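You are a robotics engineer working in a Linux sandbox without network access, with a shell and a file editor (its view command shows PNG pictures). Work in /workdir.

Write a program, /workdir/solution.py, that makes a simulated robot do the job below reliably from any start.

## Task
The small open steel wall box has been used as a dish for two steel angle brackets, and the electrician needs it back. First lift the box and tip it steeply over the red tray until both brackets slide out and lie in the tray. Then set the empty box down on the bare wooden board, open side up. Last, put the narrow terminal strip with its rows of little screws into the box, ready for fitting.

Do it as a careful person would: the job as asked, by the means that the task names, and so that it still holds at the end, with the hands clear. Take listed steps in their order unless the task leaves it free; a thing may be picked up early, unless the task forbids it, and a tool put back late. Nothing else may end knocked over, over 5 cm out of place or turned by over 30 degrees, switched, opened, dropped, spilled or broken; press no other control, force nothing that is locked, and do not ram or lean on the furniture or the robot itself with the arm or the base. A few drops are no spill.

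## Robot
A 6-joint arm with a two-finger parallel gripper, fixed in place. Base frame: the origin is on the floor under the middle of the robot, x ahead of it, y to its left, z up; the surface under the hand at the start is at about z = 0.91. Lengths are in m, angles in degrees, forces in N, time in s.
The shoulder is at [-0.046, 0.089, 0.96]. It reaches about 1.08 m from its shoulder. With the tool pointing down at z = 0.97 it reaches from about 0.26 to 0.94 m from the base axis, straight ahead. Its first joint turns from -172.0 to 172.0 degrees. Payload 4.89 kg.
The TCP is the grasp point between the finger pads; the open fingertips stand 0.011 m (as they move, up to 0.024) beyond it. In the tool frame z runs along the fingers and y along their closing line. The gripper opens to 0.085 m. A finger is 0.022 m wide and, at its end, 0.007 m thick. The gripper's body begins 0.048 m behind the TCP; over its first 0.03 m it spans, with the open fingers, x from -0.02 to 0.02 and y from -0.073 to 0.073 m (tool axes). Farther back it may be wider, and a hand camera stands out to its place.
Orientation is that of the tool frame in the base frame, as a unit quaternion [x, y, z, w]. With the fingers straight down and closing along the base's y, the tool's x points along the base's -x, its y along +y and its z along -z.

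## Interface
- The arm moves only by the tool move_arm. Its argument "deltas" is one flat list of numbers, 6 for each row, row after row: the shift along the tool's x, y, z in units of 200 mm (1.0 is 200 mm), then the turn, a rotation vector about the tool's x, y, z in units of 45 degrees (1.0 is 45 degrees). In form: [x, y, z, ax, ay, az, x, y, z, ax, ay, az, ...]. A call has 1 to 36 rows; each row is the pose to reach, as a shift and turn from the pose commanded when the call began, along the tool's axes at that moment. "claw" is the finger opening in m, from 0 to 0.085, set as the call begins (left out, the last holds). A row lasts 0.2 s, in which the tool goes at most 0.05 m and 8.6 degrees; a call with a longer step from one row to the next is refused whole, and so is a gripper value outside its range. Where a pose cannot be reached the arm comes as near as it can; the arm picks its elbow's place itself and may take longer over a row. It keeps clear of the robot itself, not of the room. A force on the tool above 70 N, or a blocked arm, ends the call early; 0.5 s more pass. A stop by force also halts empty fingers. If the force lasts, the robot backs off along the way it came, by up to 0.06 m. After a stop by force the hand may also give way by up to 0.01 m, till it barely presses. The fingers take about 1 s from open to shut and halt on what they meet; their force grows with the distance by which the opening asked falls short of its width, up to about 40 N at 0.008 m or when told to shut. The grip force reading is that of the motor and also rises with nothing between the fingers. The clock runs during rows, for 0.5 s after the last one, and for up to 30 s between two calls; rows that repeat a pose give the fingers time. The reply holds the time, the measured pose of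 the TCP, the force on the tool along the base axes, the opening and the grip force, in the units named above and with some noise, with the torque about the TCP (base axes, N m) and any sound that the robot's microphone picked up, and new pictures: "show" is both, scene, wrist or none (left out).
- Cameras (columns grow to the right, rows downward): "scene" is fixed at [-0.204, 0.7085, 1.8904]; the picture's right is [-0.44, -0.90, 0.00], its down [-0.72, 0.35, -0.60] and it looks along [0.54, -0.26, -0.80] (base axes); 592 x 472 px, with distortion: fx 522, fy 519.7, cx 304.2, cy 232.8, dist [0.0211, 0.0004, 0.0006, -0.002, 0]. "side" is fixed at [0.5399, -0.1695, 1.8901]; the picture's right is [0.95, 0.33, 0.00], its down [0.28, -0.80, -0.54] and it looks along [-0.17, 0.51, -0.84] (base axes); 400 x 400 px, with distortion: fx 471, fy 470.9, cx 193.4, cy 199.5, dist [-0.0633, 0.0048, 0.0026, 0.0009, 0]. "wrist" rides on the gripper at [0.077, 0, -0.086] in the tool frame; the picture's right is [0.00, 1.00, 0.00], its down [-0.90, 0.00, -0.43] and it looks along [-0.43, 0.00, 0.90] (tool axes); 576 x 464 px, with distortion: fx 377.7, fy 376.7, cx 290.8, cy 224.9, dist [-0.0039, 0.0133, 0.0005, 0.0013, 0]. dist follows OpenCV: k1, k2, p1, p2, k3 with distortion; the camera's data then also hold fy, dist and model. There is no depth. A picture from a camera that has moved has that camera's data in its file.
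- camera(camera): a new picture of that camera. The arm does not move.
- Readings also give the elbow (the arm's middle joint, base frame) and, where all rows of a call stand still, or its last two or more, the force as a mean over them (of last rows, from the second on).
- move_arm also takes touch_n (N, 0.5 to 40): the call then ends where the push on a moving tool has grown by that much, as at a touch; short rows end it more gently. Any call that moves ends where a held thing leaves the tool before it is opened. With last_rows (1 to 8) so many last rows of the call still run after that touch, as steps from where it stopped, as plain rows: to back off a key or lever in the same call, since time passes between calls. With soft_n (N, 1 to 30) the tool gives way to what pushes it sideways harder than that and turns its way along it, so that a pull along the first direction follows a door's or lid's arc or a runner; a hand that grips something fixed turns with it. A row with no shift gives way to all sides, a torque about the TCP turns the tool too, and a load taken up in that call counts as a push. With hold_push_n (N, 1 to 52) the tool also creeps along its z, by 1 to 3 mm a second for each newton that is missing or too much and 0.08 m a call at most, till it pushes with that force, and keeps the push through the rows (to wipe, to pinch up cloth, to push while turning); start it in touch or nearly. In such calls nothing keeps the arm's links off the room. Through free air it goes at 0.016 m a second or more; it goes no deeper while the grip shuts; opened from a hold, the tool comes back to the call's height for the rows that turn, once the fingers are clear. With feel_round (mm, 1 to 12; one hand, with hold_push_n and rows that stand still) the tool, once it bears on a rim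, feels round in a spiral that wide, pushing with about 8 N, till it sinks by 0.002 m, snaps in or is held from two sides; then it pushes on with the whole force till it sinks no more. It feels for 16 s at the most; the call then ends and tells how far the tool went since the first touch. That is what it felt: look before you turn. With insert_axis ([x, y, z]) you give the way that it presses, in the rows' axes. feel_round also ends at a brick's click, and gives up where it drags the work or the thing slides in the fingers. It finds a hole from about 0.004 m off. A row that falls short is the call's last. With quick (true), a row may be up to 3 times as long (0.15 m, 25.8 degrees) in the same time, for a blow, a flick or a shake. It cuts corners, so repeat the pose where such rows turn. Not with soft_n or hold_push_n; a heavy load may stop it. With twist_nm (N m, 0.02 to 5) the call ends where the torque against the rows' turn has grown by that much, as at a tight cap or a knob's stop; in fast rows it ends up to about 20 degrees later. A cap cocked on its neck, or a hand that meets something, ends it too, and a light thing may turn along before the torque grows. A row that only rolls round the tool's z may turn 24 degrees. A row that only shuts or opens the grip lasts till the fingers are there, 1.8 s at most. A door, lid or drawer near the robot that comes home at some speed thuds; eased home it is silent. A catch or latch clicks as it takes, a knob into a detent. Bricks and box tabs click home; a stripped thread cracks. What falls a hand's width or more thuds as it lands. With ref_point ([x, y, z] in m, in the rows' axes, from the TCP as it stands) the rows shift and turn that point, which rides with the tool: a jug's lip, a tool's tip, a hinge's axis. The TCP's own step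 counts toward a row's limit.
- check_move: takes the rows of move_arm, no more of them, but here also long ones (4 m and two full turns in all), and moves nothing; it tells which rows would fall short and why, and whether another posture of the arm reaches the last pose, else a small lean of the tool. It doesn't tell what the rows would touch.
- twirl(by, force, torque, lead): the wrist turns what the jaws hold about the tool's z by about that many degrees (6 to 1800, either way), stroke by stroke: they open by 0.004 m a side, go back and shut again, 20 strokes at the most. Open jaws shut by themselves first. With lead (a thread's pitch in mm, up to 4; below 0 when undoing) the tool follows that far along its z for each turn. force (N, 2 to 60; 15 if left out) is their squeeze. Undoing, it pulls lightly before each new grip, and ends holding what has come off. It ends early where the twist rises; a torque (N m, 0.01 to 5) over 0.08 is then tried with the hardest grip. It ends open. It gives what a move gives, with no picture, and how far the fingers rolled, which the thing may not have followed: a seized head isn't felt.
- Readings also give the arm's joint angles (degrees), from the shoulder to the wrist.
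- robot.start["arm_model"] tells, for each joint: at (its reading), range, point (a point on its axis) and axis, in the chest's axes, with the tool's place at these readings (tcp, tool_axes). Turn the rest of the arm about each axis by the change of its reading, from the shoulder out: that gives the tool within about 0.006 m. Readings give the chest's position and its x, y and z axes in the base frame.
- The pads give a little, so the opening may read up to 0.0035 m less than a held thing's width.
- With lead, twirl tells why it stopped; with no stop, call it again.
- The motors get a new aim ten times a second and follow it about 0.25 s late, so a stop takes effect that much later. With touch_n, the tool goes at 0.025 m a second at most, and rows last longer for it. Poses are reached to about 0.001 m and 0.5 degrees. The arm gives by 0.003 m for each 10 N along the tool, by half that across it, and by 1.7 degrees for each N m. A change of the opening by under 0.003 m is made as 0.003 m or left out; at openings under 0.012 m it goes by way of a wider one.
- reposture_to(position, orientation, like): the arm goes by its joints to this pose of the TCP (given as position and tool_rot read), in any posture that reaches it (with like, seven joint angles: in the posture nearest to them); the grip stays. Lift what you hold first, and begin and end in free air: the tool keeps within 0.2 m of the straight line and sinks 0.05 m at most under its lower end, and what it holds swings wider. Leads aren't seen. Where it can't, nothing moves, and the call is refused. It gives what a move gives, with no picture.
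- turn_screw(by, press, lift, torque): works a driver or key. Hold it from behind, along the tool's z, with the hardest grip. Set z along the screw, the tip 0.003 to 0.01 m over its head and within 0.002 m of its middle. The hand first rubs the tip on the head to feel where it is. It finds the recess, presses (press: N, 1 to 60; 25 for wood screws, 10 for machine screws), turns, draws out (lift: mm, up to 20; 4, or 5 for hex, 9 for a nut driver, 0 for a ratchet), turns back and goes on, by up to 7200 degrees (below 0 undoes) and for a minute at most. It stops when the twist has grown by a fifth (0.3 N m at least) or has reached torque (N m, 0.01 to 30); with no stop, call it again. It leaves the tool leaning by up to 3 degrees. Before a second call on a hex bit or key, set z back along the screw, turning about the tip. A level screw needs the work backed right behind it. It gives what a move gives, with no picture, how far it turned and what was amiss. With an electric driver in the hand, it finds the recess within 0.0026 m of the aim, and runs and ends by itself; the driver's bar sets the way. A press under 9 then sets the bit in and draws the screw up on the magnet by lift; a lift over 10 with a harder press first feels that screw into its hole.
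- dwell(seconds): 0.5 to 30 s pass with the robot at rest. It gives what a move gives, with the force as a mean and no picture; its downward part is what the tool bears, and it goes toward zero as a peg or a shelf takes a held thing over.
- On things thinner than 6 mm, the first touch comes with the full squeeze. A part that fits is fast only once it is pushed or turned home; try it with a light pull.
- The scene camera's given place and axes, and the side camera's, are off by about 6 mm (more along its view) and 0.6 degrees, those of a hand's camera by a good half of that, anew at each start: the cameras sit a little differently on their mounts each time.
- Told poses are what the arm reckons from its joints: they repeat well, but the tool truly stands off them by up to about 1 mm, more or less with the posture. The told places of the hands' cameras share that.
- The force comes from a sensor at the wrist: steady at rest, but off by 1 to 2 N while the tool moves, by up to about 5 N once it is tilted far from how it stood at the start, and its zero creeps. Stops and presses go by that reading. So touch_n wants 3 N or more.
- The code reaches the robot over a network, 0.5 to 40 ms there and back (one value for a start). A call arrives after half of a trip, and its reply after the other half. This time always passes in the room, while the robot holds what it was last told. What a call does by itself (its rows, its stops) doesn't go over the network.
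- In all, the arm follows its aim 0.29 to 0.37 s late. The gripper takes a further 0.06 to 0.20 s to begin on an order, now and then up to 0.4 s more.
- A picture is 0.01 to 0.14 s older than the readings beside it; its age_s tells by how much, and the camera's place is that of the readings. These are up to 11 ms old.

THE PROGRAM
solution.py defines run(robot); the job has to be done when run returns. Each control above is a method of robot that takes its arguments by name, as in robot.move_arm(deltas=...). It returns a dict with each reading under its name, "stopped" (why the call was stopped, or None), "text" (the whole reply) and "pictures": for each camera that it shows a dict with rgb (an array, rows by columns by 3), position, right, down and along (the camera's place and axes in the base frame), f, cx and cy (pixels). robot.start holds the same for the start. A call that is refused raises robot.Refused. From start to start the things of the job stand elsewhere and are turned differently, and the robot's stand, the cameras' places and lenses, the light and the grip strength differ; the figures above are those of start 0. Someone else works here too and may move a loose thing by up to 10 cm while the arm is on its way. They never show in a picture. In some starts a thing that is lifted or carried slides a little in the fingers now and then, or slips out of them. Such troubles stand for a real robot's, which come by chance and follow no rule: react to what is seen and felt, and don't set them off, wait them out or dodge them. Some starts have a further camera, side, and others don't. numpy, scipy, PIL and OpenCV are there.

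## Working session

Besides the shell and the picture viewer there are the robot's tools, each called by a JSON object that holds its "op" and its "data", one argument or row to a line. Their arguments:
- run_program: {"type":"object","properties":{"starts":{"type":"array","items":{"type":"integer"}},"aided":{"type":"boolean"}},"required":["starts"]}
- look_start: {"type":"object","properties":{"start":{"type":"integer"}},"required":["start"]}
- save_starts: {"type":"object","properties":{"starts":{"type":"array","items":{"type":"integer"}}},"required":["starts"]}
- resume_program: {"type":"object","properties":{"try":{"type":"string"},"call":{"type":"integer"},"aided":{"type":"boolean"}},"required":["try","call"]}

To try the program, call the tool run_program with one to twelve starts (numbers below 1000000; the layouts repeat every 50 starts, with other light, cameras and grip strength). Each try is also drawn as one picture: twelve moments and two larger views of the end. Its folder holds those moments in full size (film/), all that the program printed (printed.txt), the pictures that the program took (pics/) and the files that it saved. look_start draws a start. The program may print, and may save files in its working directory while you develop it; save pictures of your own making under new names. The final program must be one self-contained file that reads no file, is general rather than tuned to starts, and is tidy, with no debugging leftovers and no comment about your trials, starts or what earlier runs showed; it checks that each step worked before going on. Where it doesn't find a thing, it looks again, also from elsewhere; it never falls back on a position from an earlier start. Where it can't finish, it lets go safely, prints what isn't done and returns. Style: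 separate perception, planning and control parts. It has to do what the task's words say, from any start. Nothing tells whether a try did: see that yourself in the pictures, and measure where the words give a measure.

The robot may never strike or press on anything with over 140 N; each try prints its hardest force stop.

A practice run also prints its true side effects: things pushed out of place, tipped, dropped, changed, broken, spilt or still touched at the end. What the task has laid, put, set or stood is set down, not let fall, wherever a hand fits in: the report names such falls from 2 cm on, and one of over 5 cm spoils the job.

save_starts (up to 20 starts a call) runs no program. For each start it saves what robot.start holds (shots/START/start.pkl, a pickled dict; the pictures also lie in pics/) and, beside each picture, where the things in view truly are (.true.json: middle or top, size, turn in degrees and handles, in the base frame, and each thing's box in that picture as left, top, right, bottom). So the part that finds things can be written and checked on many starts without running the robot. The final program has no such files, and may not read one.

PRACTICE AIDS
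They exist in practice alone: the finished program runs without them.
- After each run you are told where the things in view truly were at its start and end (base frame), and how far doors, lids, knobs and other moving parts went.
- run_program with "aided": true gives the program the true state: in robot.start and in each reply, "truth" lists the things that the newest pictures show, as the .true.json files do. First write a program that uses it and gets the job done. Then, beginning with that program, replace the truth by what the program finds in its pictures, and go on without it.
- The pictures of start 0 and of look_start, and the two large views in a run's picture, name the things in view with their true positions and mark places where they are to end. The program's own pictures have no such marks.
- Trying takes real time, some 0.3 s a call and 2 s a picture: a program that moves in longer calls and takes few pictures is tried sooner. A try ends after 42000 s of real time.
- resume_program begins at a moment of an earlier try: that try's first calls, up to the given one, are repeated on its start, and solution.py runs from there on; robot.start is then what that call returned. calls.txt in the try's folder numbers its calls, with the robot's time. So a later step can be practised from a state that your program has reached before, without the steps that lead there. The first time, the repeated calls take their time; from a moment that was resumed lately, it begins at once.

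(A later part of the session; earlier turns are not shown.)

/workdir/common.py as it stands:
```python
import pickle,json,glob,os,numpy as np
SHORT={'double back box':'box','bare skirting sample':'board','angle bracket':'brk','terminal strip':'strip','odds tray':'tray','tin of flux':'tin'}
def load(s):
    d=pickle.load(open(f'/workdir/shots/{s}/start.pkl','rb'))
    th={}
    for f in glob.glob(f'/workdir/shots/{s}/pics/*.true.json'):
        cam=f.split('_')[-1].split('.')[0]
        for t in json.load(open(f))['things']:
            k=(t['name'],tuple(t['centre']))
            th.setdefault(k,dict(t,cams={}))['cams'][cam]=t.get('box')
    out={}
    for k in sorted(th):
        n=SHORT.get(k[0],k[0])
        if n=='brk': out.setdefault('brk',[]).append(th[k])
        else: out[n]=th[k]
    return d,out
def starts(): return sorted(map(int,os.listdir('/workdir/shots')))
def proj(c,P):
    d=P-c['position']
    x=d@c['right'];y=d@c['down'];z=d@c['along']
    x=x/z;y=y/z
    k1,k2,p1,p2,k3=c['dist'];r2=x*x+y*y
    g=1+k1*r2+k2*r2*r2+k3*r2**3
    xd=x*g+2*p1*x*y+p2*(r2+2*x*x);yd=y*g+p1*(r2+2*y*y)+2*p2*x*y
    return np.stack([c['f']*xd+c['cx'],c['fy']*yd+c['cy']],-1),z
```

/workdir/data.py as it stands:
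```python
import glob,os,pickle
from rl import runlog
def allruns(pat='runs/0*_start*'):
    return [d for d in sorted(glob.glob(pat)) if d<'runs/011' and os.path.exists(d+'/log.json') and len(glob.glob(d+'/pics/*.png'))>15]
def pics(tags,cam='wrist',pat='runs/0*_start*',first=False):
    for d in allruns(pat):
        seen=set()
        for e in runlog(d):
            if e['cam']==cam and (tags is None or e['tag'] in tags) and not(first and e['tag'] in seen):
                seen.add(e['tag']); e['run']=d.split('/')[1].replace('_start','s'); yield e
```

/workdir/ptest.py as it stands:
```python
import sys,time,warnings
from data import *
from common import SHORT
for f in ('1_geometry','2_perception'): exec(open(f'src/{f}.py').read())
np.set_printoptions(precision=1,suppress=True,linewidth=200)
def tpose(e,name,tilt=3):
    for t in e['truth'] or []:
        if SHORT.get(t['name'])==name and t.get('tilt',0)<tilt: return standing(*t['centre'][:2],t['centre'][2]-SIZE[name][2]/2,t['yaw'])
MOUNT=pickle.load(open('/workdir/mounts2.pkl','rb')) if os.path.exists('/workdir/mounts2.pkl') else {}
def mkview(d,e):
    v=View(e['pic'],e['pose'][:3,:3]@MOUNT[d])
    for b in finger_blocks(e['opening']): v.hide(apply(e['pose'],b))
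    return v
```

```bash
cd /workdir && sed -n 418,440p src/2_perception.py && cat src/3_planning.py
```

```text
    def find(self, view, name, roughly=False):
        """Looks for a thing where it was, then all over the picture; roughly, a part of it in sight will do."""
        best = None
        for sightings in zip(*[self._sightings(view, name, look) for look in self._looks(name)]):
            best = best_of([best, *sightings] if best else sightings, (ROUGH_SHARE if roughly else LEAST_SHARE)[name])
            if best and (name not in self.fallen or best.match > SURE_MATCH):
                break
        if best:
            turned_round = best.pose[:3, 0] @ self.things.get(name, best.pose)[:3, 0] < 0
            self.things[name] = best.pose @ turn(Z, 180.0 * turned_round)
        return best is not None

    def confirm(self, view, name):
        return any(is_still_there(view, look, self.things[name]) for look in self._looks(name))

# ======================================================================================================================
# Planning
# ======================================================================================================================

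LINK_MARGIN = 0.006  # kept round the arm's links on top of any clearance asked for
CEILING = 1.39  # underside of the wall cupboards, which begin this far from the arm's base:
CEILING_FROM = 0.62
CAMERA_AT = np.array([0.077, 0, -0.086])  # in the tool frame
HOVER = 0.05  # height above a grasp or a release at which the last look is taken
PINCH = 0.002  # height of the fingertips over the strip's underside


class Load:
    """A thing in the hand, with its pose in the tool frame."""

    def __init__(self, name, pose):
        self.name, self.pose = name, pose

    def balls(self):
        length, width, height = SIZE[self.name]
        radius = 0.003
        rings = [rectangle(length - 2 * radius, width - 2 * radius, z) for z in (radius, height - radius)]
        points = apply(self.pose, np.vstack([along_ring(ring, 0.016) for ring in rings]))
        return np.column_stack([points, np.full(len(points), radius + 0.001)])


def spread_of(things):
    """The corners of all the things."""
    return np.vstack([apply(pose, corners(name)) for name, pose in things.items()])


class Room:
    """Obstacles: the counter, the cupboards over it, the wall behind it and the things as blocks."""

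    def __init__(self, things, base, without=(), full_box=False):
        self.base, self.blocks = base, []
        for name, pose in things.items():
            if name in without:
                continue
            if name not in ("tray", "box"):
                self._add(pose, SIZE[name])
                continue
            self._add_walls(name, pose, 0.012 if name == "tray" else 0.002)
            if "floors" not in without:
                self._add(pose, (*SIZE[name][:2], FLOOR))
        if full_box and "box" in things and "box" not in without:
            self._add(things["box"], (0.1, 0.04, 0.044))
        self.normals, self.wall = np.eye(3)[:1], np.inf
        if "board" in things:  # the wall may stand right behind the hindmost thing, turned either way
            self.normals = turn(Z, bearing(things["board"][:3, 3] - base) + np.arange(-30, 31, 7.5))[:, :3, 0]
            self.wall = np.max(spread_of(things) @ self.normals.T, 0)

    def _add(self, pose, size):
        self.blocks.append((inverse(pose @ shift(z=size[2] / 2)), np.array(size) / 2))

    def _add_walls(self, name, pose, wall):
        length, width, height = SIZE[name]
        for side in (-1, 1):
            self._add(pose @ shift(x=side * (length - wall) / 2), (wall, width, height))
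            self._add(pose @ shift(y=side * (width - wall) / 2), (length, wall, height))

    def gap(self, centres, radii, near_counter=False):
        """Least distance from each set of balls (..., n, 3) to an obstacle; near_counter allows touching the counter."""
        gap = np.maximum(CEILING - centres[..., 2], CEILING_FROM - np.linalg.norm(centres[..., :2] - self.base[:2], axis=-1))
        height = centres[..., 2] - COUNTER
        gap = np.minimum(gap, np.where(near_counter & (height > radii - 0.002), np.inf, height))
        gap = np.minimum(gap, np.min(self.wall - centres @ self.normals.T, -1))
        for to_block, half in self.blocks:
            out = np.abs(centres @ to_block[:3, :3].T + to_block[:3, 3]) - half
            gap = np.minimum(gap, np.linalg.norm(np.maximum(out, 0), axis=-1) + np.minimum(out.max(-1), 0))
        return np.min(gap - radii, -1)


def shortfall(gap, wanted):
    """Cost of having less clearance than wanted; infinite where there is none."""
    return np.where(gap > 0, (np.maximum(wanted - gap, 0) / wanted) ** 2, np.inf)


def ranked(cost):
    """Indices of the feasible candidates, cheapest first."""
    return [i for i in np.argsort(cost, kind="stable") if np.isfinite(cost[i])]


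class Planner:
    """Chooses poses and paths that are in reach and clear of the things, whose poses it is given in a dict."""

    def __init__(self, arm, things):
        self.arm, self.things = arm, things
        self.box_full = True

    def room(self, without=(), **elsewhere):
        return Room({**self.things, **elsewhere}, self.arm.base, without, self.box_full)

    def clearance(self, poses, room, opening, load=None, near_counter=False):
        """Clearance of arm, hand and load at each tool pose; minus infinity out of reach."""
        flat = poses.reshape(-1, 4, 4)
        gap = np.full(len(flat), -np.inf)
        balls = hand_balls(opening) if load is None else np.vstack([hand_balls(opening), load.balls()])
        reachable = np.flatnonzero(self.arm.reaches(flat))
        for part in np.array_split(reachable, len(reachable) // 500 + 1):
            links, radii = self.arm.link_balls(flat[part])
            of_hand = room.gap(apply(flat[part], balls[:, :3]), balls[:, 3], near_counter)
            gap[part] = np.minimum(of_hand, room.gap(links, radii + LINK_MARGIN))
        return gap.reshape(poses.shape[:-2])

    def drawn_back(self, pose, rise):
        """The pose raised, and drawn toward the base as far as is needed to stay in reach."""
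        flat = pose.reshape(-1, 4, 4)
        inward = self.arm.base[:2] - flat[:, :2, 3]
        inward /= np.linalg.norm(inward, axis=-1, keepdims=True)
        back = np.arange(0, 0.15, 0.004)[:, None]
        tries = shift(back * inward[:, 0], back * inward[:, 1], rise) @ flat
        side = np.sign(self.arm.posture(flat)[:, 5])
        posture = self.arm.posture(tries)
        over = (np.sign(posture[..., 5]) != side) & (np.abs(posture[..., 5]) > 150)
        posture[..., 5] = np.clip(posture[..., 5] + 360 * side * over, *(self.arm.limits[5] + (0.2, -0.2)))
        tries = self.arm.pose(posture)
        return tries[np.argmax(self.arm.reaches(tries), 0), np.arange(len(flat))].reshape(pose.shape)

    def descent(self, poses):
        """For each pose, some poses on the way down to it."""
        return np.stack([self.drawn_back(poses, rise) for rise in (HOVER, 0.03, 0.015)] + [poses], -3)

    def between(self, start, goal, count=24):
        """Poses on the straight line between the two poses' postures."""
        return self.arm.pose(np.linspace(self.arm.posture(start), self.arm.posture(goal), count))

    def spills(self, poses, load):
        """Whether these tool poses tilt a full box too far."""
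        full = self.box_full and load is not None and load.name == "box"
        return tilt_of(poses @ load.pose) > 22 if full else np.zeros(poses.shape[:-2], bool)

    def routes(self, start, goal, opening, load):
        """Paths from start to goal, the lowest clear one first."""
        room = self.room(without=[load.name] if load else [])
        paths = [self.between(start, goal, 48)]
        for top in max(start[2, 3], goal[2, 3]) + np.array([0.0, 0.025, 0.055, 0.095, 0.135]):
            a, b = (self.drawn_back(pose, top - pose[2, 3]) for pose in (start, goal))
            paths.append(np.vstack([self.between(start, a, 8), self.between(a, b, 32), self.between(b, goal, 8)]))
        costs = []
        for path in paths:
            gap = self.clearance(path, room, opening, load)
            gap = gap[np.argmax(np.isfinite(gap)):]  # the start itself may lie just outside the limits
            clear = np.all(gap > min(0.003, gap[0] - 0.001, gap[-1] - 0.001)) and not self.spills(path[12:], load).any()
            ramp = np.linspace(-0.002, 0.15, len(gap))
            wanted = np.minimum(0.025 if load else 0.015, np.minimum(gap[0] + ramp, gap[-1] + ramp[::-1]))
            costs.append(max(np.max(wanted - gap), 0.0) if clear else np.inf)
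        return [paths[i] for i in ranked(costs)]

    def lookouts(self, heading):
        """High poses near the base, clear of anything on the counter, that scan it from the heading outward."""
        near, far = (0.33, 0.40, -30.0), (0.40, 0.28, -55.0)
        poses = []
        for i, veer in enumerate((0, 20, -20, -42, 42, 64, -64)):
            for reach, rise, pitch in (near, far)[::-1 if i % 2 else 1]:
                poses.append(self.arm.pose(np.array([heading + veer - 12, reach, rise, pitch, 90.0, 170.0])))
        return [pose for pose in poses if self.arm.reaches(pose)]

    def sweep(self, heading, start):
        """Points that cover the counter in front of the wall, in the order of their distance from start."""
        reach, veer = grid((0.56, 0.74, 0.92), np.arange(-45, 46, 18))
        points = (standing(*self.arm.base[:2], COUNTER, heading + veer) @ shift(reach))[:, :3, 3]
        room = self.room()
        points = points[np.min(room.wall - points @ room.normals.T, -1) > -0.1]
        return points[np.argsort(np.linalg.norm(points - start, axis=1))]

    def views(self, target, now, distance, load=None):
        """Tool poses from which the hand's camera sees the target past the fingers and any load, best first."""
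        held = load.name if load else None
        beside = (-0.48, 0.48) if held == "box" else (0.0,)
        veer, lean, scale, aside = grid(np.arange(-40, 41, 10), (20, 30, 40, 50), (1, 1.15, 1.3, 0.85), beside)
        poses = turn(Z, bearing(target - self.arm.base) + veer) @ leaning(lean)
        sight = np.column_stack(np.broadcast_arrays(-0.18 if held == "strip" else -0.36, aside, 0.93))
        reach = CAMERA_AT + distance * scale[:, None] * sight
        poses[:, :3, 3] = target - np.einsum("nij,nj->ni", poses[:, :3, :3], reach)
        gap = self.clearance(poses, self.room(without=[held]), WIDE_OPEN, load)
        spin = np.abs(self.arm.posture(poses)[:, 5] - self.arm.posture(now)[5])
        cost = 2 * shortfall(gap - 0.015, 0.03) + 2 * np.abs(scale - 1) + np.abs(lean - 28) / 60 + np.abs(veer) / 150
        return [poses[i] for i in ranked(np.where(self.spills(poses, load), np.inf, cost + spin / 200))]

    def parking(self, load, now):
        """Tool poses that stand the load near where it was taken, with room for a leaning grasp, best first."""
        x, y, yaw = grid(np.arange(-0.24, 0.241, 0.015), np.arange(-0.24, 0.241, 0.015), np.arange(-45, 46, 15))
        centre = self.things[load.name][:3, 3]
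        spots = standing(centre[0] + x, centre[1] + y, COUNTER, bearing(centre - self.arm.base) + yaw)
        hull = cv2.convexHull(spread_of(self.things)[:, :2].astype(np.float32))
        on_counter = np.array([cv2.pointPolygonTest(hull, tuple(map(float, s[:2, 3])), True) > 0.03 for s in spots])
        room = self.room(without=[load.name])
        regrasp = self.arm.eased(spots @ shift(-0.03, 0, 0.025) @ leaning(45.0))
        gap = self.clearance(regrasp, room, WIDE_OPEN, near_counter=True)
        poses = spots @ inverse(load.pose)
        gap = np.minimum(gap, self.clearance(poses, room, WIDE_OPEN, load, near_counter=True))
        spin = np.abs(self.arm.posture(poses)[:, 5] - self.arm.posture(now)[5])
        cost = 3 * shortfall(gap, 0.015) + 10 * np.hypot(x, y) + np.abs(yaw) / 100 + spin / 80
        return [poses[i] for i in ranked(np.where(on_counter, cost, np.inf))]

    # ---- the box

    def box_grasps(self, box, leans):
        """Grasps across the box's width as (pose, opening), best first. A leaning hand leaves the box's mouth free."""
        box = outward(box, self.arm.base)
        lean, back, depth = grid(leans, (0.04, 0.03, 0.02, 0.01), (0.027, 0.022, 0.017))
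        dip = fingertip(SIZE["box"][1]) * np.cos(np.radians(lean)) + 0.011 * np.sin(np.radians(lean))
        height = SIZE["box"][2] - depth + dip
        poses = self.arm.eased(box @ shift(-back, 0, height) @ leaning(lean))
        room = self.room(without=["box"], box=box)
        gap = self.clearance(self.descent(poses), room, WIDE_OPEN).min(1)
        cost = 2 * shortfall(gap - 0.001, 0.008) + np.abs(lean - leans[0]) / 20
        cost += np.abs(back - 0.03) * 20 + (0.027 - depth) * 80
        return [(poses[i], WIDE_OPEN) for i in ranked(cost)]

    def pours(self, load, now, tilt):
        """Paths that roll the level box over the tray till its far end hangs down, then tip it on, best first.

        Each is a pair of pose arrays: the roll and the tip. The roll leads away from the last joint's nearer stop.
        """
        side = np.sign(self.arm.posture(now)[5])
        tray = self.things["tray"]
        hand = inverse(load.pose)
        lean = np.degrees(np.arctan2(hand[0, 2], -hand[2, 2]))
        rolled, tipped = np.linspace(0, 1, 13), np.linspace(0, 1, 9)
        roll = np.concatenate([rolled, np.ones(9)])
        sunk = np.concatenate([np.zeros(13), np.minimum(1, 3 * tipped)])
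        leans = np.concatenate([lean + (92 - 2 * lean) * rolled, 92 - lean + (tilt - 92) * np.maximum(0, 1.5 * tipped - 0.5)])
        options = grid(np.arange(-45, 46, 7.5), (0.04, 0.025, 0.01, -0.01, -0.03), (0.046, 0.056, 0.068, 0.085))
        veer, ahead, height = (a[:, None] for a in options)
        heading = bearing(tray[:3, 3] - self.arm.base) + veer
        poses = turn(Z, heading) @ leaning(leans) @ turn(Z, -side * 180 * roll)
        box = poses @ load.pose
        length, _, depth = SIZE["box"]
        spout = np.outer(np.sin(roll * np.pi / 2), (length / 2, 0, depth))
        spout = np.einsum("cnij,nj->cni", box[..., :3, :3], spout) + box[..., :3, 3]
        lowest = apply(box, corners("box"))[..., 2].min(-1)
        above = np.maximum(height, SIZE["tray"][2] + 0.018)
        forward = ahead - 0.04 * (1 - sunk) * np.where(ahead < 0.04, 1, 0.5)
        poses[..., 0, 3] = tray[0, 3] + forward * np.cos(np.radians(heading)) - spout[..., 0]
        poses[..., 1, 3] = tray[1, 3] + forward * np.sin(np.radians(heading)) - spout[..., 1]
        poses[..., 2, 3] = tray[2, 3] + above + (height - above) * sunk - lowest
        gap = self.clearance(poses, self.room(without=["box"]), SIZE["box"][1], load).min(1)
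        last_joint = self.arm.posture(poses)[..., 5]
        steady = (np.abs(np.diff(last_joint, axis=1)).max(1) < 45) & (last_joint[:, 0] * side > 0)
        veer, ahead, height = options
        # The brackets run out toward the hand: there has to be tray on that side of the spout.
        direction = np.abs(turn(Z, heading[:, 0] - yaw_of(tray))[:, :2, 0]) + 1e-6
        run = ahead + np.min((SIZE["tray"][:2] / 2 - 0.008) / direction, 1)
        cost = 3 * shortfall(gap - 0.002, 0.012) + 4 * shortfall(run - 0.06, 0.08) + 25 * height + np.abs(veer) / 200
        return [(poses[i, :13], poses[i, 12:]) for i in ranked(np.where(steady, cost, np.inf))]

    def box_places(self, load):
        """Tool poses that stand the box squarely on the board where the strip can still be laid in, best first."""
        board = self.things["board"]
        heading = bearing(board[:3, 3] - self.arm.base)
        square = wrap(yaw_of(board) - heading, 180)
        veers = np.concatenate([np.arange(-90, 91, 4), [square, square - 180 * np.sign(square)]])
        veer, near = grid(veers, np.arange(0, 0.031, 0.003))
        centre = board @ shift(z=SIZE["board"][2])
        inward = -near * np.array([np.cos(np.radians(heading)), np.sin(np.radians(heading))])[:, None]
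        spots = standing(centre[0, 3] + inward[0], centre[1, 3] + inward[1], centre[2, 3], heading + veer)
        poses = spots @ inverse(load.pose)
        room = self.room(without=["box", "board"])
        gap = self.clearance(self.descent(poses), room, WIDE_OPEN, load).min(1)
        half = SIZE["box"][:2] / 2
        sole = np.column_stack([*grid(np.linspace(-half[0], half[0], 23), np.linspace(-half[1], half[1], 13)), np.zeros(299)])
        over = np.abs(apply(inverse(centre) @ spots, sole)[..., :2]) - SIZE["board"][:2] / 2 + 0.004
        overhang = np.mean(np.clip(over.max(-1) / 0.006, 0, 1), -1)
        lay = spots[:, None] @ shift(-0.016, 0, FLOOR + 0.027) @ leaning(np.array([25.0, 35.0, 45.0, 50.0]))
        lay_gap = self.clearance(lay, room, 0.03).max(1)
        cost = 0.5 * shortfall(gap - 0.001, 0.007) + shortfall(lay_gap, 0.008) + 4 * overhang + 40 * near
        cost += np.abs(veer) / 600 + np.abs(wrap(veer - square, 180)) / 300
        return [poses[i] for i in ranked(cost)]

    # ---- the strip

    def strip_places(self, load, slants=(0, -6, 6, -12, 12)):
        """Tool poses that lay the held strip along the middle of the box's floor, best first, and their costs."""
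        end, askew, near, slant = grid((0, 180), (0, -3, 3, -6, 6, -10, 10), (0, 0.004, 0.008), slants)
        height = FLOOR + np.abs(np.sin(np.radians(slant))) * SIZE["strip"][0] / 2
        poses = self.things["box"] @ turn(Z, end) @ standing(-near, 0, height, askew) @ turn(Y, slant) @ inverse(load.pose)
        gap = self.clearance(self.descent(poses), self.room(without=["strip", "floors"]), SIZE["strip"][1] + 0.007).min(1)
        cost = shortfall(gap, 0.008) + np.abs(askew) / 10 + 60 * near + np.abs(slant) / 6
        return [(poses[i], cost[i]) for i in ranked(cost)]

    def strip_grasps(self, strip):
        """Grasps across the strip as (pose, opening), best first. Those that can also lay it in the box come first."""
        room = self.room(without=["strip", "floors"])
        tip, found = fingertip(SIZE["strip"][1]), []
        end, bank = grid((0, 180), (0, -10, 10))
        for lean, ahead in itertools.product((25.0, 35.0, 45.0, 50.0, 10.0, 0.0), np.arange(-4, 5) * 0.01):
            sine, cosine = np.sin(np.radians(lean)), np.cos(np.radians(lean))
            hold = shift(ahead - tip * sine + 0.011 * cosine, 0, tip * cosine + 0.011 * sine) @ leaning(lean)
            places = self.strip_places(Load("strip", inverse(shift(z=PINCH) @ hold)), slants=(0,))
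            poses = self.arm.eased(strip @ standing(0, 0, PINCH + np.abs(bank) / 5000, end) @ turn(X, bank) @ hold)
            cost = abs(lean - 30) / 100 + (ahead / 0.025) ** 2 + np.abs(bank) / 4
            if places:
                cost += places[0][1] + np.abs(self.arm.posture(poses)[:, 5] - self.arm.posture(places[0][0])[5]) / 900
            else:
                cost += 10
            gap = self.clearance(poses, room, SIZE["strip"][1] + 0.003, near_counter=True) + 0.004
            for opening in (0.029, 0.036, 0.044):  # nothing else may come between the fingers as they shut
                gap = np.minimum(gap, self.clearance(self.descent(poses), room, opening, near_counter=True).min(1))
                total = cost + 2 * shortfall(gap, 0.01) + (0.044 - opening) * 40
                found += [(total[i], poses[i], opening) for i in ranked(total)]
        return [item[1:] for item in sorted(found, key=lambda item: item[0])]
```

```bash
cd /workdir && cat src/4_control.py src/5_job.py
```

```text
# ======================================================================================================================
# Control
# ======================================================================================================================


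class Dropped(Failure):
    """The held thing has left the fingers, at about this pose."""

    weight = 1

    def __init__(self, name, pose):
        super().__init__(f"the {name} slipped out of the fingers")
        self.name, self.pose = name, pose


class Blocked(Failure):
    """A move did not get to its end."""


class Hand:
    """Moves the tool along paths of poses and works the gripper."""

    MAX_ROWS = 36

    def __init__(self, robot):
        self.robot = robot
        self.reply = robot.start
        self.aim = self.pose  # the commanded pose, from which a call's rows count
        self.load = None

    @property
    def pose(self):
        pose = shift(*self.reply["position"])
        pose[:3, :3] = Rotation.from_quat(self.reply["tool_rot"]).as_matrix()
        return pose

    @property
    def opening(self):
        return self.reply["opening"]

    def holds(self, name):
        """Whether the shut fingers stand as far apart as the named thing is thick, whichever way up it lies."""
        return SIZE[name][1] - 0.0085 < self.opening < SIZE[name][1] + 0.005

    def _deltas(self, poses):
        local = inverse(self.aim) @ poses
        turns = Rotation.from_matrix(local[:, :3, :3]).as_rotvec(degrees=True)
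        for i in range(1, len(turns)):  # carries on past half a turn instead of jumping back
            if np.linalg.norm(turns[i] - turns[i - 1]) > 180:
                turns[i] *= 1 - 360 / np.linalg.norm(turns[i])
        return np.column_stack([local[:, :3, 3] / 0.2, turns / 45]).ravel().tolist()

    def _rows(self, path, step, angle):
        """The path from the commanded pose on, cut into even rows."""
        path = np.vstack([self.aim[None], path])
        length, turned = apart(path[:-1], path[1:])
        way = np.concatenate([[0], np.cumsum(np.maximum(length / step, turned / angle) + 1e-6)])
        at = np.interp(np.linspace(0, way[-1], int(np.ceil(way[-1])) + 1)[1:], way, np.arange(len(path)))
        index = np.minimum(at.astype(int), len(path) - 2)
        share = (at - index)[:, None]
        a, b = path[index], path[index + 1]
        start = Rotation.from_matrix(a[:, :3, :3])
        swing = (start.inv() * Rotation.from_matrix(b[:, :3, :3])).as_rotvec()
        rows = shift(*(a[:, :3, 3] + share * (b - a)[:, :3, 3]).T)
        rows[:, :3, :3] = (start * Rotation.from_rotvec(share * swing)).as_matrix()
        return rows

    def can_follow(self, path):
        """Asks the robot whether it gets along the path without meeting its limits or itself."""
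        rows = self._rows(path, 0.04, 12.0)
        rows = rows[np.unique(np.linspace(0, len(rows) - 1, self.MAX_ROWS).round().astype(int))]
        try:
            return "fall short" not in self.robot.check_move(deltas=self._deltas(rows))["text"]
        except self.robot.Refused:
            return True

    def _call(self, rows, **options):
        """One call of move_arm; tells whether it got to its last row."""
        try:
            self.reply = self.robot.move_arm(deltas=self._deltas(rows), **options)
        except self.robot.Refused as refusal:
            raise Blocked(f"a move was refused ({refusal})") from refusal
        stop = self.reply["stopped"] or ""
        distance, angle = apart(self.pose, rows[-1])
        arrived = not stop and distance < 0.004 + 0.015 * apart(self.aim, rows[-1])[0] and angle < 2
        self.aim = self.pose
        if arrived:
            self.aim[:3, :3] = rows[-1, :3, :3]
        elif "lies on the row's line" in stop:
            self.aim[:3, :3] = rows[np.argmin(apart(rows, self.aim)[0]), :3, :3]
        if self.load and ("left the tool" in stop or not self.holds(self.load.name)):
            load, self.load = self.load, None
            raise Dropped(load.name, self.pose @ load.pose)
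        return arrived

    def follow(self, path, step=0.03, angle=6.0):
        """Goes along a path through free air."""
        rows = self._rows(np.reshape(path, (-1, 4, 4)), step, angle)
        for part in np.array_split(rows, -(-len(rows) // self.MAX_ROWS)):
            if not self._call(part):
                raise Blocked(f"the arm stopped short: {self.reply['stopped'] or 'out of reach'}")

    def feel(self, path, step=0.004, force=4.0):
        """Goes slowly along a short path; tells whether it ended at a touch."""
        rows = self._rows(np.reshape(path, (-1, 4, 4)), step, 2.0)
        for part in np.array_split(rows, -(-len(rows) // self.MAX_ROWS)):
            if not self._call(part, touch_n=force):
                return True
        return False

    def grip(self, opening):
        """Sets the fingers and waits till they are there."""
        travel = abs(self.opening - opening)
        if travel > 0.002:
            self._call(np.array([self.aim] * (3 + int(travel / 0.017))), claw=float(opening))

    def wait(self, seconds):
        self._call(np.array([self.aim] * round(seconds / 0.2)))

    def picture(self):
        return self.robot.camera(camera="wrist")["pictures"]["wrist"]


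# ======================================================================================================================
# The job
# ======================================================================================================================

VIEWING_DISTANCE = {"box": 0.27, "tray": 0.35, "board": 0.29, "strip": 0.26}
TRIES = 5  # of one approach
PATIENCE = 20  # for the setbacks of the whole job, by their weights


class NoWay(Failure):
    """None of the planned moves can be made."""


class Lost(Failure):
    """A thing is not found anywhere."""

    weight = 8


class OffBoard(Failure):
    """The box has to be stood on the board once more."""


def has_moved(before, after, slack=1.0):
    distance, angle = apart(before, after)
    return distance > 0.005 * slack or angle > 4 * slack


class Job:
    """The steps of the job, each with its checks, built from looking, picking and putting."""

    def __init__(self, robot):
        self.things = {}
        self.arm, self.hand, self.eyes = Arm(robot.start), Hand(robot), Eyes(self.things)
        self.planner = Planner(self.arm, self.things)
        self.heading = bearing(View(robot.start["pictures"]["scene"]).gaze(COUNTER) - self.arm.base)
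        self.view = None  # the newest one

    # ---- moving and looking

    def go(self, plans, path_of=np.array):
        """Goes to the beginning of the first plan whose path the arm can follow, and gives that plan."""
        for plan in plans[:25]:
            path = path_of(plan).reshape(-1, 4, 4)
            for route in self.planner.routes(self.hand.aim, path[0], self.hand.opening, self.hand.load)[:3]:
                if self.hand.can_follow(np.vstack([route, path])):
                    self.hand.follow(route)
                    return plan
        raise NoWay("there is no clear way for the arm")

    def look(self):
        """Takes a picture, and measures in it how the load now lies in the fingers."""
        tool, load = self.hand.pose, self.hand.load
        self.view = self.eyes.view(self.hand.picture(), tool, self.hand.opening)
        if load:
            held = self.eyes.in_hand(self.view, load.name, tool, load.pose)
            if held is not None:
                load.pose = squared(held)
            self.view.hide(apply(tool @ load.pose, corners(load.name) * 1.05))

    def look_from(self, poses):
        """Takes a picture from the first of the poses that the arm can get to; tells whether there was one."""
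        try:
            self.go(poses)
        except NoWay:
            return False
        if not self.hand.load:
            self.hand.grip(WIDE_OPEN)
        self.look()
        return True

    def look_at(self, point, distance):
        distance *= 1.3 if self.hand.load else 1.0
        return self.look_from(self.planner.views(point, self.hand.aim, distance, self.hand.load))

    def sees(self, name):
        """Whether the newest picture shows where the thing is. Past a load, a part of it in its place will do."""
        return self.eyes.find(self.view, name) or (self.hand.load is not None and self.eyes.confirm(self.view, name))

    def survey(self):
        """Scans the counter from high up until it knows roughly where everything is."""
        for lookout in self.planner.lookouts(self.heading):
            missing = [name for name in LEAST_SHARE if name not in self.things]
            if missing and self.look_from([lookout]):
                for name in missing:
                    self.eyes.find(self.view, name, roughly=True)

    def inspect(self, name):
        """Looks at a thing's place, if need be from several distances; tells whether its pose is now known."""
        for farther in (1.0, 1.35, 0.85):
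            if self.look_at(self.things[name][:3, 3], farther * VIEWING_DISTANCE[name]):
                if self.sees(name):
                    return True
                self.eyes.find(self.view, name, roughly=True)
        return False

    def locate(self, name):
        """Takes a close look at a thing. Where it is not, searches the counter from near, then from high up."""
        if name in self.things and self.inspect(name):
            return
        points = self.planner.sweep(self.heading, self.things.get(name, self.hand.aim)[:3, 3]) if "board" in self.things else []
        near = (self.look_at(point, 0.3) for point in points)
        high = (self.look_from([lookout]) for lookout in self.planner.lookouts(self.heading))
        for looked in itertools.chain(near, high):
            if looked and self.eyes.find(self.view, name, roughly=True) and self.inspect(name):
                return
        raise Lost(f"the {name} is nowhere to be seen")

    # ---- picking and putting

    def pick(self, name, grasps_for):
        """Takes a located thing with the best of the grasps that the function gives for its pose, and lifts it."""
        for slack in np.linspace(1, 3, TRIES):
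            planned = self.things[name]
            grasps = grasps_for(planned)
            if not grasps:
                raise Failure(f"there is no room for the hand at the {name}")
            self.hand.grip(grasps[0][1])
            grasp, opening = self.go(grasps, lambda plan: self.planner.descent(plan[0]))
            self.hand.grip(opening)
            self.look()
            if not (self.sees(name) or self.eyes.confirm(self.view, name)):
                self.locate(name)
            elif not has_moved(planned, self.things[name], slack):
                if self.close_on(name, self.arm.eased(self.things[name] @ inverse(planned) @ grasp)):
                    return
        raise Failure(f"the fingers did not get hold of the {name}")

    def close_on(self, name, grasp):
        """From over the grasp goes down, shuts the fingers if the thing is between them, and rises again."""
        descent, opening = self.planner.descent(grasp), self.hand.opening
        if not self.hand.feel(descent):
            self.look()
            expected = forward(inverse(self.hand.pose) @ self.things[name])
            held = self.eyes.in_hand(self.view, name, self.hand.pose, expected)
            if held is not None and apart(held, expected)[0] < 0.009:
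                self.hand.grip(0.0)
                if self.hand.holds(name):
                    self.hand.load = Load(name, squared(expected))
                    self.hand.follow(self.planner.drawn_back(grasp, HOVER + 0.02), step=0.015)
                    return True
                self.hand.grip(opening)
        self.hand.follow(descent[0], step=0.015)
        return False

    def carry(self, plans_for, path_of, target, located=False):
        """Brings the load to the beginning of the best plan, until it and the target are where that plan has them."""
        load = self.hand.load
        for slack in np.linspace(1, 3, TRIES):
            held, there = load.pose, self.things.get(target)
            plan = self.go(plans_for(load), path_of)
            self.look()
            if target and not (self.sees(target) or located):
                self.locate(target)
                located = True
            elif not has_moved(held, load.pose, slack) and not (target and has_moved(there, self.things[target])):
                return plan
        raise Failure(f"the {load.name} does not stay put in the fingers")

    def put(self, places_for, bearer=None, located=False):
        """Sets the load down by touch at the best of the tool poses that the function gives for it, and lets go."""
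        load = self.hand.load
        place = self.carry(places_for, self.planner.descent, bearer, located)
        descent, below = self.planner.descent(place), shift(z=-0.012) @ place
        touched = self.hand.feel(np.vstack([descent[:3], below[None]]), step=0.003)
        if touched and self.hand.pose[2, 3] > place[2, 3] + 0.003:  # a jolt can pass for a touch
            touched = self.hand.feel(below, step=0.002)
        if touched and self.hand.pose[2, 3] < place[2, 3] + 0.012:
            self.let_go()
        self.hand.follow([pose for pose in descent[2::-1] if pose[2, 3] > self.hand.pose[2, 3] - 0.01], step=0.012)
        if self.hand.load:
            raise Failure(f"the {load.name} did not come to rest at the height expected")

    def park(self):
        """Sets the load down on the counter, so that it can be taken afresh."""
        self.put(lambda load: self.planner.parking(load, self.hand.aim))

    def let_go(self):
        load, self.hand.load = self.hand.load, None
        self.expect(load.name, self.hand.pose @ load.pose)
        self.hand.grip(min(self.hand.opening + (0.008 if load.name == "strip" else 0.02), WIDE_OPEN))

    def expect(self, name, pose):
        """Takes it, until it is seen, that a thing has come to rest under this pose."""
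        self.things[name] = standing(*pose[:2, 3], self.eyes.bearer(name, pose)[1], yaw_of(pose))

    def take_box(self):
        """Takes the box with a leaning hand; where there is no room for that, stands it at a freer place first."""
        self.locate("box")
        if not self.planner.box_grasps(self.things["box"], (45.0,)):
            self.pick("box", lambda box: self.planner.box_grasps(box, (25.0, 15.0, 5.0)))
            self.park()
            self.locate("box")
        self.pick("box", lambda box: self.planner.box_grasps(box, (45.0,)))

    # ---- the steps

    def empty_box(self):
        self.locate("board")
        self.locate("tray")
        self.take_box()
        for tilt in (118.0, 135.0, 150.0):
            roll, tip = self.carry(lambda load: self.planner.pours(load, self.hand.aim, tilt), np.vstack, "tray")
            self.hand.follow(roll, step=0.02)
            self.hand.follow(tip, step=0.008, angle=2.0)
            self.hand.wait(0.6)
            self.hand.follow(np.vstack([tip[::-1], roll[::-1]]), step=0.02)
            self.look()
            if looks_empty(self.view.unmasked(), self.hand.pose @ self.hand.load.pose):
                self.planner.box_full = False
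                return
        raise Failure("the brackets did not come out of the box")

    def stand_box(self):
        if not self.hand.load:
            self.take_box()
        self.locate("board")
        self.put(self.planner.box_places, "board", located=True)
        self.check_box()

    def check_box(self):
        self.locate("box")
        if not lies_within(self.things["box"], self.things["board"], "board", margin=0.015):
            raise OffBoard("the box does not stand on the board")

    def lay_strip(self):
        self.locate("strip")
        if self.strip_is_in() and not self.planner.strip_grasps(self.things["strip"]):
            return
        self.pick("strip", self.planner.strip_grasps)
        self.put(lambda load: [pose for pose, _ in self.planner.strip_places(load)], "box")
        self.check_box()
        if not self.sees("strip"):
            self.locate("strip")
        if not self.strip_is_in():
            raise Failure("the strip does not lie in the box")

    def strip_is_in(self):
        ends = self.things["strip"] @ shift(np.array([-0.5, 0.5]) * SIZE["strip"][0])
        return lies_within(ends, self.things["box"], "box").all()

    def check_tray(self):
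        """Looks for both brackets in the tray, from several distances if one hides the other."""
        self.locate("tray")
        most = count_brackets(self.view, self.things["tray"])
        for farther in (0.8, 1.3):
            if most < 2 and self.look_at(self.things["tray"][:3, 3], farther * VIEWING_DISTANCE["tray"]) and self.sees("tray"):
                most = max(most, count_brackets(self.view, self.things["tray"]))
        if most == 0:
            raise Lost("no bracket is to be seen in the tray")
        if most == 1:
            print("The tray shows one heap of steel; the two brackets could not be told apart in it.")

    def stand_clear(self):
        """Sets down what is still in the hand, if need be on what is right under it, and moves the hand up and away."""
        if self.hand.load:
            with contextlib.suppress(Failure):
                self.park()
        if self.hand.load:
            with contextlib.suppress(Dropped):
                self.hand.feel(shift(z=COUNTER - self.hand.aim[2, 3]) @ self.hand.aim)
                self.let_go()
        with contextlib.suppress(Failure):
            self.go([self.planner.drawn_back(self.hand.aim, rise) for rise in (0.06, 0.03, 0.0)])

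    def run(self):
        steps = {
            self.survey: "find the things",
            self.empty_box: "tip the brackets into the tray",
            self.stand_box: "stand the box on the board",
            self.lay_strip: "lay the strip in the box",
            self.check_tray: "make sure of the brackets in the tray",
        }
        undone, patience, failed = list(steps), PATIENCE, False
        while undone and patience > 0:
            try:
                if failed and self.hand.load:
                    self.park()
                undone[0]()
                undone, failed = undone[1:], False
            except Failure as failure:
                print(f"Setback while trying to {steps[undone[0]]}: {failure}.")
                patience, failed = patience - failure.weight, True
                if isinstance(failure, Dropped):
                    self.expect(failure.name, failure.pose)
                    self.eyes.fallen.add(failure.name)
                if isinstance(failure, OffBoard) and self.stand_box not in undone:
                    undone.insert(0, self.stand_box)
        if undone:
            print("Not done:", "; ".join(steps[step] for step in undone))
            self.stand_clear()


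def run(robot):
    Job(robot).run()
```

```bash
cd /workdir && cat devtail.py droptail2.py lib.py judge.py sub.py; ls runs | tail -5; ls runs/021 runs/021/* | head -60
```

```text
import json as _json, sys as _sys, time as _time, traceback as _tb
class _Logged:
    def __init__(s,r):
        s.r=r; s.start=r.start; s.Refused=r.Refused; s.n=0; s.log=[]; s.f=open('trace.txt','w'); s.t=_time.process_time(); s.note('start',r.start,{},'')
    def note(s,name,rep,kw,tag):
        if name=='check_move':
            if 'fall short' in rep['text']: s.f.write(f"#{s.n} {tag} CHECK {rep['text'][:200]!r}\n")
        elif name=='camera': s.f.write(f"#{s.n} {tag} picture\n")
        else: s.f.write(f"#{s.n} {tag} t={rep.get('clock')} cpu={_time.process_time()-s.t:.0f} p={rep.get('position')} op={rep.get('opening')} F={rep.get('force')} { {k:v for k,v in kw.items() if k!='deltas'} or ''} {(rep.get('stopped') or '')[:60]} {rep.get('sound','')}\n")
        s.f.flush()
        s.log.append(dict(n=s.n,tag=tag,name=name,rep={k:v for k,v in rep.items() if k!='pictures'},cams=list(rep.get('pictures') or {})))
        _json.dump(s.log,open('log.json','w'))
    def __getattr__(s,name):
        def f(**kw):
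            tag='/'.join(x.name for x in _tb.extract_stack() if hasattr(Job,x.name) and x.name not in('run','look','look_from','__init__'))
            rep=getattr(s.r,name)(**kw); s.n+=1; s.note(name,rep,kw,tag); return rep
        return f
def run(robot):
    R=_Logged(robot); np.set_printoptions(precision=4,suppress=True,linewidth=200)
    def traced(cls,meth,show):
        orig=getattr(cls,meth)
        def f(*a,**k):
            r=orig(*a,**k); R.f.write('     '+meth+' '+show(r,*a,**k)+'\n'); return r
        setattr(cls,meth,f)
    P=lambda p:'None' if p is None else f"{p[:3,3]} yaw {yaw_of(p):.1f} tilt {tilt_of(p):.1f}"
    traced(Eyes,'find',lambda r,s,v,n,roughly=False:f"{n} {'rough ' if roughly else ''}{P(s.things[n]) if r else 'no'}")
    traced(Eyes,'confirm',lambda r,s,v,n:f"{n} {r}")
    traced(Eyes,'in_hand',lambda r,s,v,n,t,h:f"{n} {'None' if r is None else ((inverse(h)@r)[:3,3]*1000).round(1).tolist()+[round(float(apart(h,squared(r))[1]),1)]}")
    Job(R).run()

_run=run
def run(robot):
    rng=np.random.default_rng(int(abs(robot.start['position'][0])*1e4)+int(robot.start['pictures']['wrist']['f']*100)); left=[3]
    put=Job.put
    def dropping(J,places_for,bearer=None,located=False):
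        H=J.hand; P=J.planner
        if H.load.name=='strip' and bearer=='box' and left[0]:
            left[0]-=1; c=[]
            for _ in range(300):
                p=P.descent(places_for(H.load)[0])[0] if not _ else p
                q=shift(*rng.uniform(-.1,.1,2),rng.uniform(0,.02))@p; q[:3,:3]=(turn(Z,rng.uniform(-50,50))@p)[:3,:3]
                if (q-p)[:2,3]@p[:2,3]<.02 and P.clearance(q[None],P.room(without=['strip']),.04,H.load)[0]>.008: c.append(q)
            J.go(c); load,H.load=H.load,None; H.grip(.04); H.wait(.6)
            for t in H.robot.camera(camera='scene')['truth']:
                if 'strip' in t['name']: print('fell',(inverse(J.things['box'])@[*t['centre'],1])[:3].round(3),'yaw',round(wrap(t['yaw']-yaw_of(J.things['box']),180)),'tilt',t['tilt'])
            raise Dropped('strip',H.pose@load.pose)
        return put(J,places_for,bearer,located)
    Job.put=dropping
    _run(robot)
exec(open('/workdir/ptest.py').read())
from mont import mont
ims=[]
def draw(v,pat,p,crop=110):
    K=3; im=cv2.resize(np.clip(v.picture['rgb'][:,:,::-1]*1.3,0,255).astype(np.uint8),None,fx=K,fy=K,interpolation=cv2.INTER_CUBIC)
    im[cv2.resize(v.hidden,None,fx=K,fy=K)>0,0]=160
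    for P,c in((pat.high,(0,255,0)),(pat.low,(255,0,255))):
        for uv in (v.project(apply(p,P))+.5)*K: cv2.circle(im,tuple(uv.astype(int).tolist()),2,c,-1)
    c=((v.project(p[:3,3]))*K).astype(int); h=crop*K; w=int(h*1.25); im=cv2.copyMakeBorder(im,h,h,w,w,0); return im[max(c[1],0):c[1]+2*h,max(c[0],0):c[0]+2*w]
def get(d,n): return [e for e in runlog(d) if e['n']==n][0]

def views(d):
    E=Eyes({})
    for e in runlog(d):
        if e['cam']=='wrist' and e['n']>0: yield e,E.view(e['pic'],e['pose'],e['opening'])
"""summary of traces: python judge.py 013"""
import sys,glob,re
for d in sorted(glob.glob(f'runs/{sys.argv[1]}_*')):
    t=open(d+'/trace.txt').read().split('\n'); odd=[]; tag=''
    for l in t:
        if l.startswith('#'): tag=' '.join(l.split()[:2])
        if 'CHECK' in l or 'in_hand' in l and 'None' in l or 'confirm' in l and 'False' in l or 'left the' in l or 'blocked' in l: odd.append(tag+':'+(l.strip()[:28] if l[0]!='#' else 'CHECK' if 'CHECK' in l else 'STOP'))
        m=re.search(r'in_hand (\w+) \[(.*)\]',l)
        if m and (max(abs(float(x)) for x in m[2].split(',')[:3])>5 or float(m[2].split(',')[3])>6): odd.append(tag.split()[0]+f' slid {m[1]} [{m[2]}]')
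        if re.search(r'find \w+ no',l) and 'locate' in tag: odd.append(tag.split()[0]+l[4:])
    print(d[9:],'; '.join(odd)[:900])
def sub(path,pairs):
    s=open(path).read()
    for a,b in pairs:
        assert s.count(a)==1,(path,a,s.count(a))
        s=s.replace(a,b)
    open(path,'w').write(s)
def between(path,a,b,new):
    s=open(path).read(); i=s.index(a); j=s.index(b,i) if b else len(s)
    open(path,'w').write(s[:i]+new+s[j:])
020_start58
021_start52
021_start58
021_start74
021_start75ls: cannot access 'runs/021': No such file or directory
ls: cannot access 'runs/021/*': No such file or directory
```

```bash
cd /workdir && cat ptest.py rl.py | head -80; ls runs/021_start75 | head -20; cat runs/021_start75/printed.txt | head -40; grep -n "strip" runs/021_start75/trace.txt | grep -v "^.*#" | sed -n 1,70p | cut -c1-150
```

```text
import sys,time,warnings
from data import *
from common import SHORT
for f in ('1_geometry','2_perception'): exec(open(f'src/{f}.py').read())
np.set_printoptions(precision=1,suppress=True,linewidth=200)
def tpose(e,name,tilt=3):
    for t in e['truth'] or []:
        if SHORT.get(t['name'])==name and t.get('tilt',0)<tilt: return standing(*t['centre'][:2],t['centre'][2]-SIZE[name][2]/2,t['yaw'])
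MOUNT=pickle.load(open('/workdir/mounts2.pkl','rb')) if os.path.exists('/workdir/mounts2.pkl') else {}
def mkview(d,e):
    v=View(e['pic'],e['pose'][:3,:3]@MOUNT[d])
    for b in finger_blocks(e['opening']): v.hide(apply(e['pose'],b))
    return v
"""load a logged run: list of dicts with tag, cam, picture, truth, pose"""
import json,glob,os,cv2,numpy as np
from scipy.spatial.transform import Rotation
from common import SHORT
def runlog(d):
    log=json.load(open(d+'/log.json')); files=sorted(glob.glob(d+'/pics/*.png')); out=[]; rep=log[0]['rep']
    queue={c:[f for f in files if f.endswith(c+'.png')] for c in('wrist','scene','side')}
    for e in log:
        if 'position' in e['rep']: rep=e['rep']
        for c in e['cams']:
            if not queue[c]: continue
            f=queue[c].pop(0); p=json.load(open(f[:-4]+'.json')); p={k:(np.array(v) if isinstance(v,list) else v) for k,v in p.items()}
            p['rgb']=cv2.imread(f)[:,:,::-1].copy(); pose=np.eye(4); pose[:3,3]=rep['position']; pose[:3,:3]=Rotation.from_quat(rep['tool_rot']).as_matrix()
            out.append(dict(tag=e['tag'],cam=c,pic=p,truth=e['rep'].get('truth'),pose=pose,opening=rep['opening'],n=e['n'],file=f))
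    return out
if __name__=='__main__':
    import sys; from mont import mont
    L=[e for e in runlog(sys.argv[1]) if e['cam']==sys.argv[2]]
    mont([(f"{e['n']} {e['tag']}",e['pic']['rgb'][:,:,::-1]) for e in L],int(sys.argv[3]) if len(sys.argv)>3 else 5,'v/a.jpg',int(sys.argv[4]) if len(sys.argv)>4 else 380)
calls.txt
film
film.png
log.json
pics
printed.txt
solution.py
trace.txt
fell [-0.077  0.109 -0.008] yaw 24 tilt 105
Setback while trying to lay the strip in the box: the strip slipped out of the fingers.
fell [-0.102  0.157 -0.008] yaw 8 tilt 105
Setback while trying to lay the strip in the box: the strip slipped out of the fingers.
Setback while trying to lay the strip in the box: the fingers did not get hold of the strip.
Setback while trying to lay the strip in the box: the fingers did not get hold of the strip.
Setback while trying to lay the strip in the box: the fingers did not get hold of the strip.
Setback while trying to lay the strip in the box: the fingers did not get hold of the strip.
Setback while trying to lay the strip in the box: the fingers did not get hold of the strip.
Setback while trying to lay the strip in the box: the fingers did not get hold of the strip.
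Setback while trying to lay the strip in the box: the fingers did not get hold of the strip.
Setback while trying to lay the strip in the box: the fingers did not get hold of the strip.
Setback while trying to lay the strip in the box: the fingers did not get hold of the strip.
Not done: lay the strip in the box; make sure of the brackets in the tray
8:     find strip rough no
13:     find strip rough no
17:     find strip rough no
21:     find strip rough no
25:     find strip rough [0.6694 0.4114 0.91  ] yaw 126.1 tilt 0.0
75:     find strip [0.6677 0.4101 0.91  ] yaw 125.8 tilt 0.0
79:     find strip [0.6659 0.4097 0.91  ] yaw 126.0 tilt 0.0
82:     in_hand strip [0.5, 0.3, -0.8, 2.6]
92:     find strip [0.5956 0.7161 0.91  ] yaw 118.3 tilt 0.0
96:     find strip [0.5939 0.716  0.91  ] yaw 118.4 tilt 0.0
99:     in_hand strip [2.2, 1.9, -5.9, 8.1]
109:     find strip no
110:     find strip rough [0.5513 0.6887 0.91  ] yaw 101.9 tilt 0.0
113:     find strip no
114:     find strip rough no
117:     find strip [0.5486 0.6871 0.91  ] yaw 103.1 tilt 0.0
121:     find strip [0.5513 0.682  0.92  ] yaw 101.4 tilt 12.1
124:     find strip no
125:     confirm strip False
129:     find strip [0.5499 0.6868 0.91  ] yaw 101.4 tilt 0.0
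133:     find strip [0.5507 0.6828 0.9168] yaw 100.6 tilt 8.2
136:     find strip no
137:     confirm strip False
141:     find strip [0.5498 0.6868 0.91  ] yaw 101.3 tilt 0.0
145:     find strip [0.5516 0.6818 0.9206] yaw 102.4 tilt 12.8
149:     find strip [0.5495 0.6869 0.91  ] yaw 101.4 tilt 0.0
153:     find strip [0.5509 0.6824 0.9179] yaw 100.8 tilt 9.5
156:     find strip [0.5494 0.6861 0.91  ] yaw 101.1 tilt 0.0
159:     find strip [0.5519 0.6816 0.921 ] yaw 102.1 tilt 13.3
162:     find strip [0.549  0.6867 0.91  ] yaw 101.3 tilt 0.0
165:     find strip [0.5514 0.6816 0.921 ] yaw 102.3 tilt 13.3
169:     find strip [0.5498 0.6869 0.91  ] yaw 101.5 tilt 0.0
173:     find strip [0.5515 0.6816 0.9217] yaw 102.1 tilt 14.1
176:     find strip [0.5484 0.6866 0.91  ] yaw 102.1 tilt 0.0
179:     find strip [0.5516 0.6814 0.9214] yaw 102.1 tilt 13.7
182:     find strip [0.5484 0.6868 0.91  ] yaw 102.1 tilt 0.0
185:     find strip [0.5519 0.6817 0.9212] yaw 102.2 tilt 13.6
189:     find strip [0.5497 0.687  0.91  ] yaw 101.4 tilt 0.0
193:     find strip [0.5507 0.6821 0.9181] yaw 100.6 tilt 9.7
196:     find strip no
197:     confirm strip False
201:     find strip [0.5495 0.6866 0.91  ] yaw 101.3 tilt 0.0
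205:     find strip [0.5508 0.6824 0.9175] yaw 100.7 tilt 9.0
208:     find strip no
209:     confirm strip False
213:     find strip [0.5499 0.6867 0.91  ] yaw 101.3 tilt 0.0
217:     find strip [0.5504 0.6828 0.9167] yaw 100.5 tilt 8.0
220:     in_hand strip [5.0, -0.5, -9.2, 7.2]
225:     find strip [0.5495 0.6869 0.91  ] yaw 101.3 tilt 0.0
229:     find strip [0.5505 0.682  0.9176] yaw 100.4 tilt 9.1
232:     find strip no
233:     confirm strip False
237:     find strip [0.5499 0.6868 0.91  ] yaw 101.3 tilt 0.0
241:     find strip [0.5517 0.6815 0.9214] yaw 102.1 tilt 13.8
244:     find strip [0.5489 0.6869 0.91  ] yaw 101.2 tilt 0.0
247:     find strip [0.5506 0.682  0.9181] yaw 100.6 tilt 9.7
250:     in_hand strip [5.9, 1.1, -10.1, 7.8]
255:     find strip [0.5499 0.687  0.91  ] yaw 101.4 tilt 0.0
259:     find strip [0.5507 0.6825 0.9174] yaw 100.7 tilt 8.9
262:     find strip no
263:     confirm strip False
267:     find strip [0.5497 0.6868 0.91  ] yaw 101.5 tilt 0.0
271:     find strip [0.551  0.6824 0.9177] yaw 100.7 tilt 9.2
274:     find strip no
275:     confirm strip False
279:     find strip [0.5495 0.6869 0.91  ] yaw 101.4 tilt 0.0
283:     find strip [0.5513 0.6816 0.9212] yaw 102.2 tilt 13.5
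287:     find strip [0.5496 0.6868 0.91  ] yaw 101.4 tilt 0.0
291:     find strip [0.5508 0.6824 0.918 ] yaw 100.8 tilt 9.6
294:     find strip no
```

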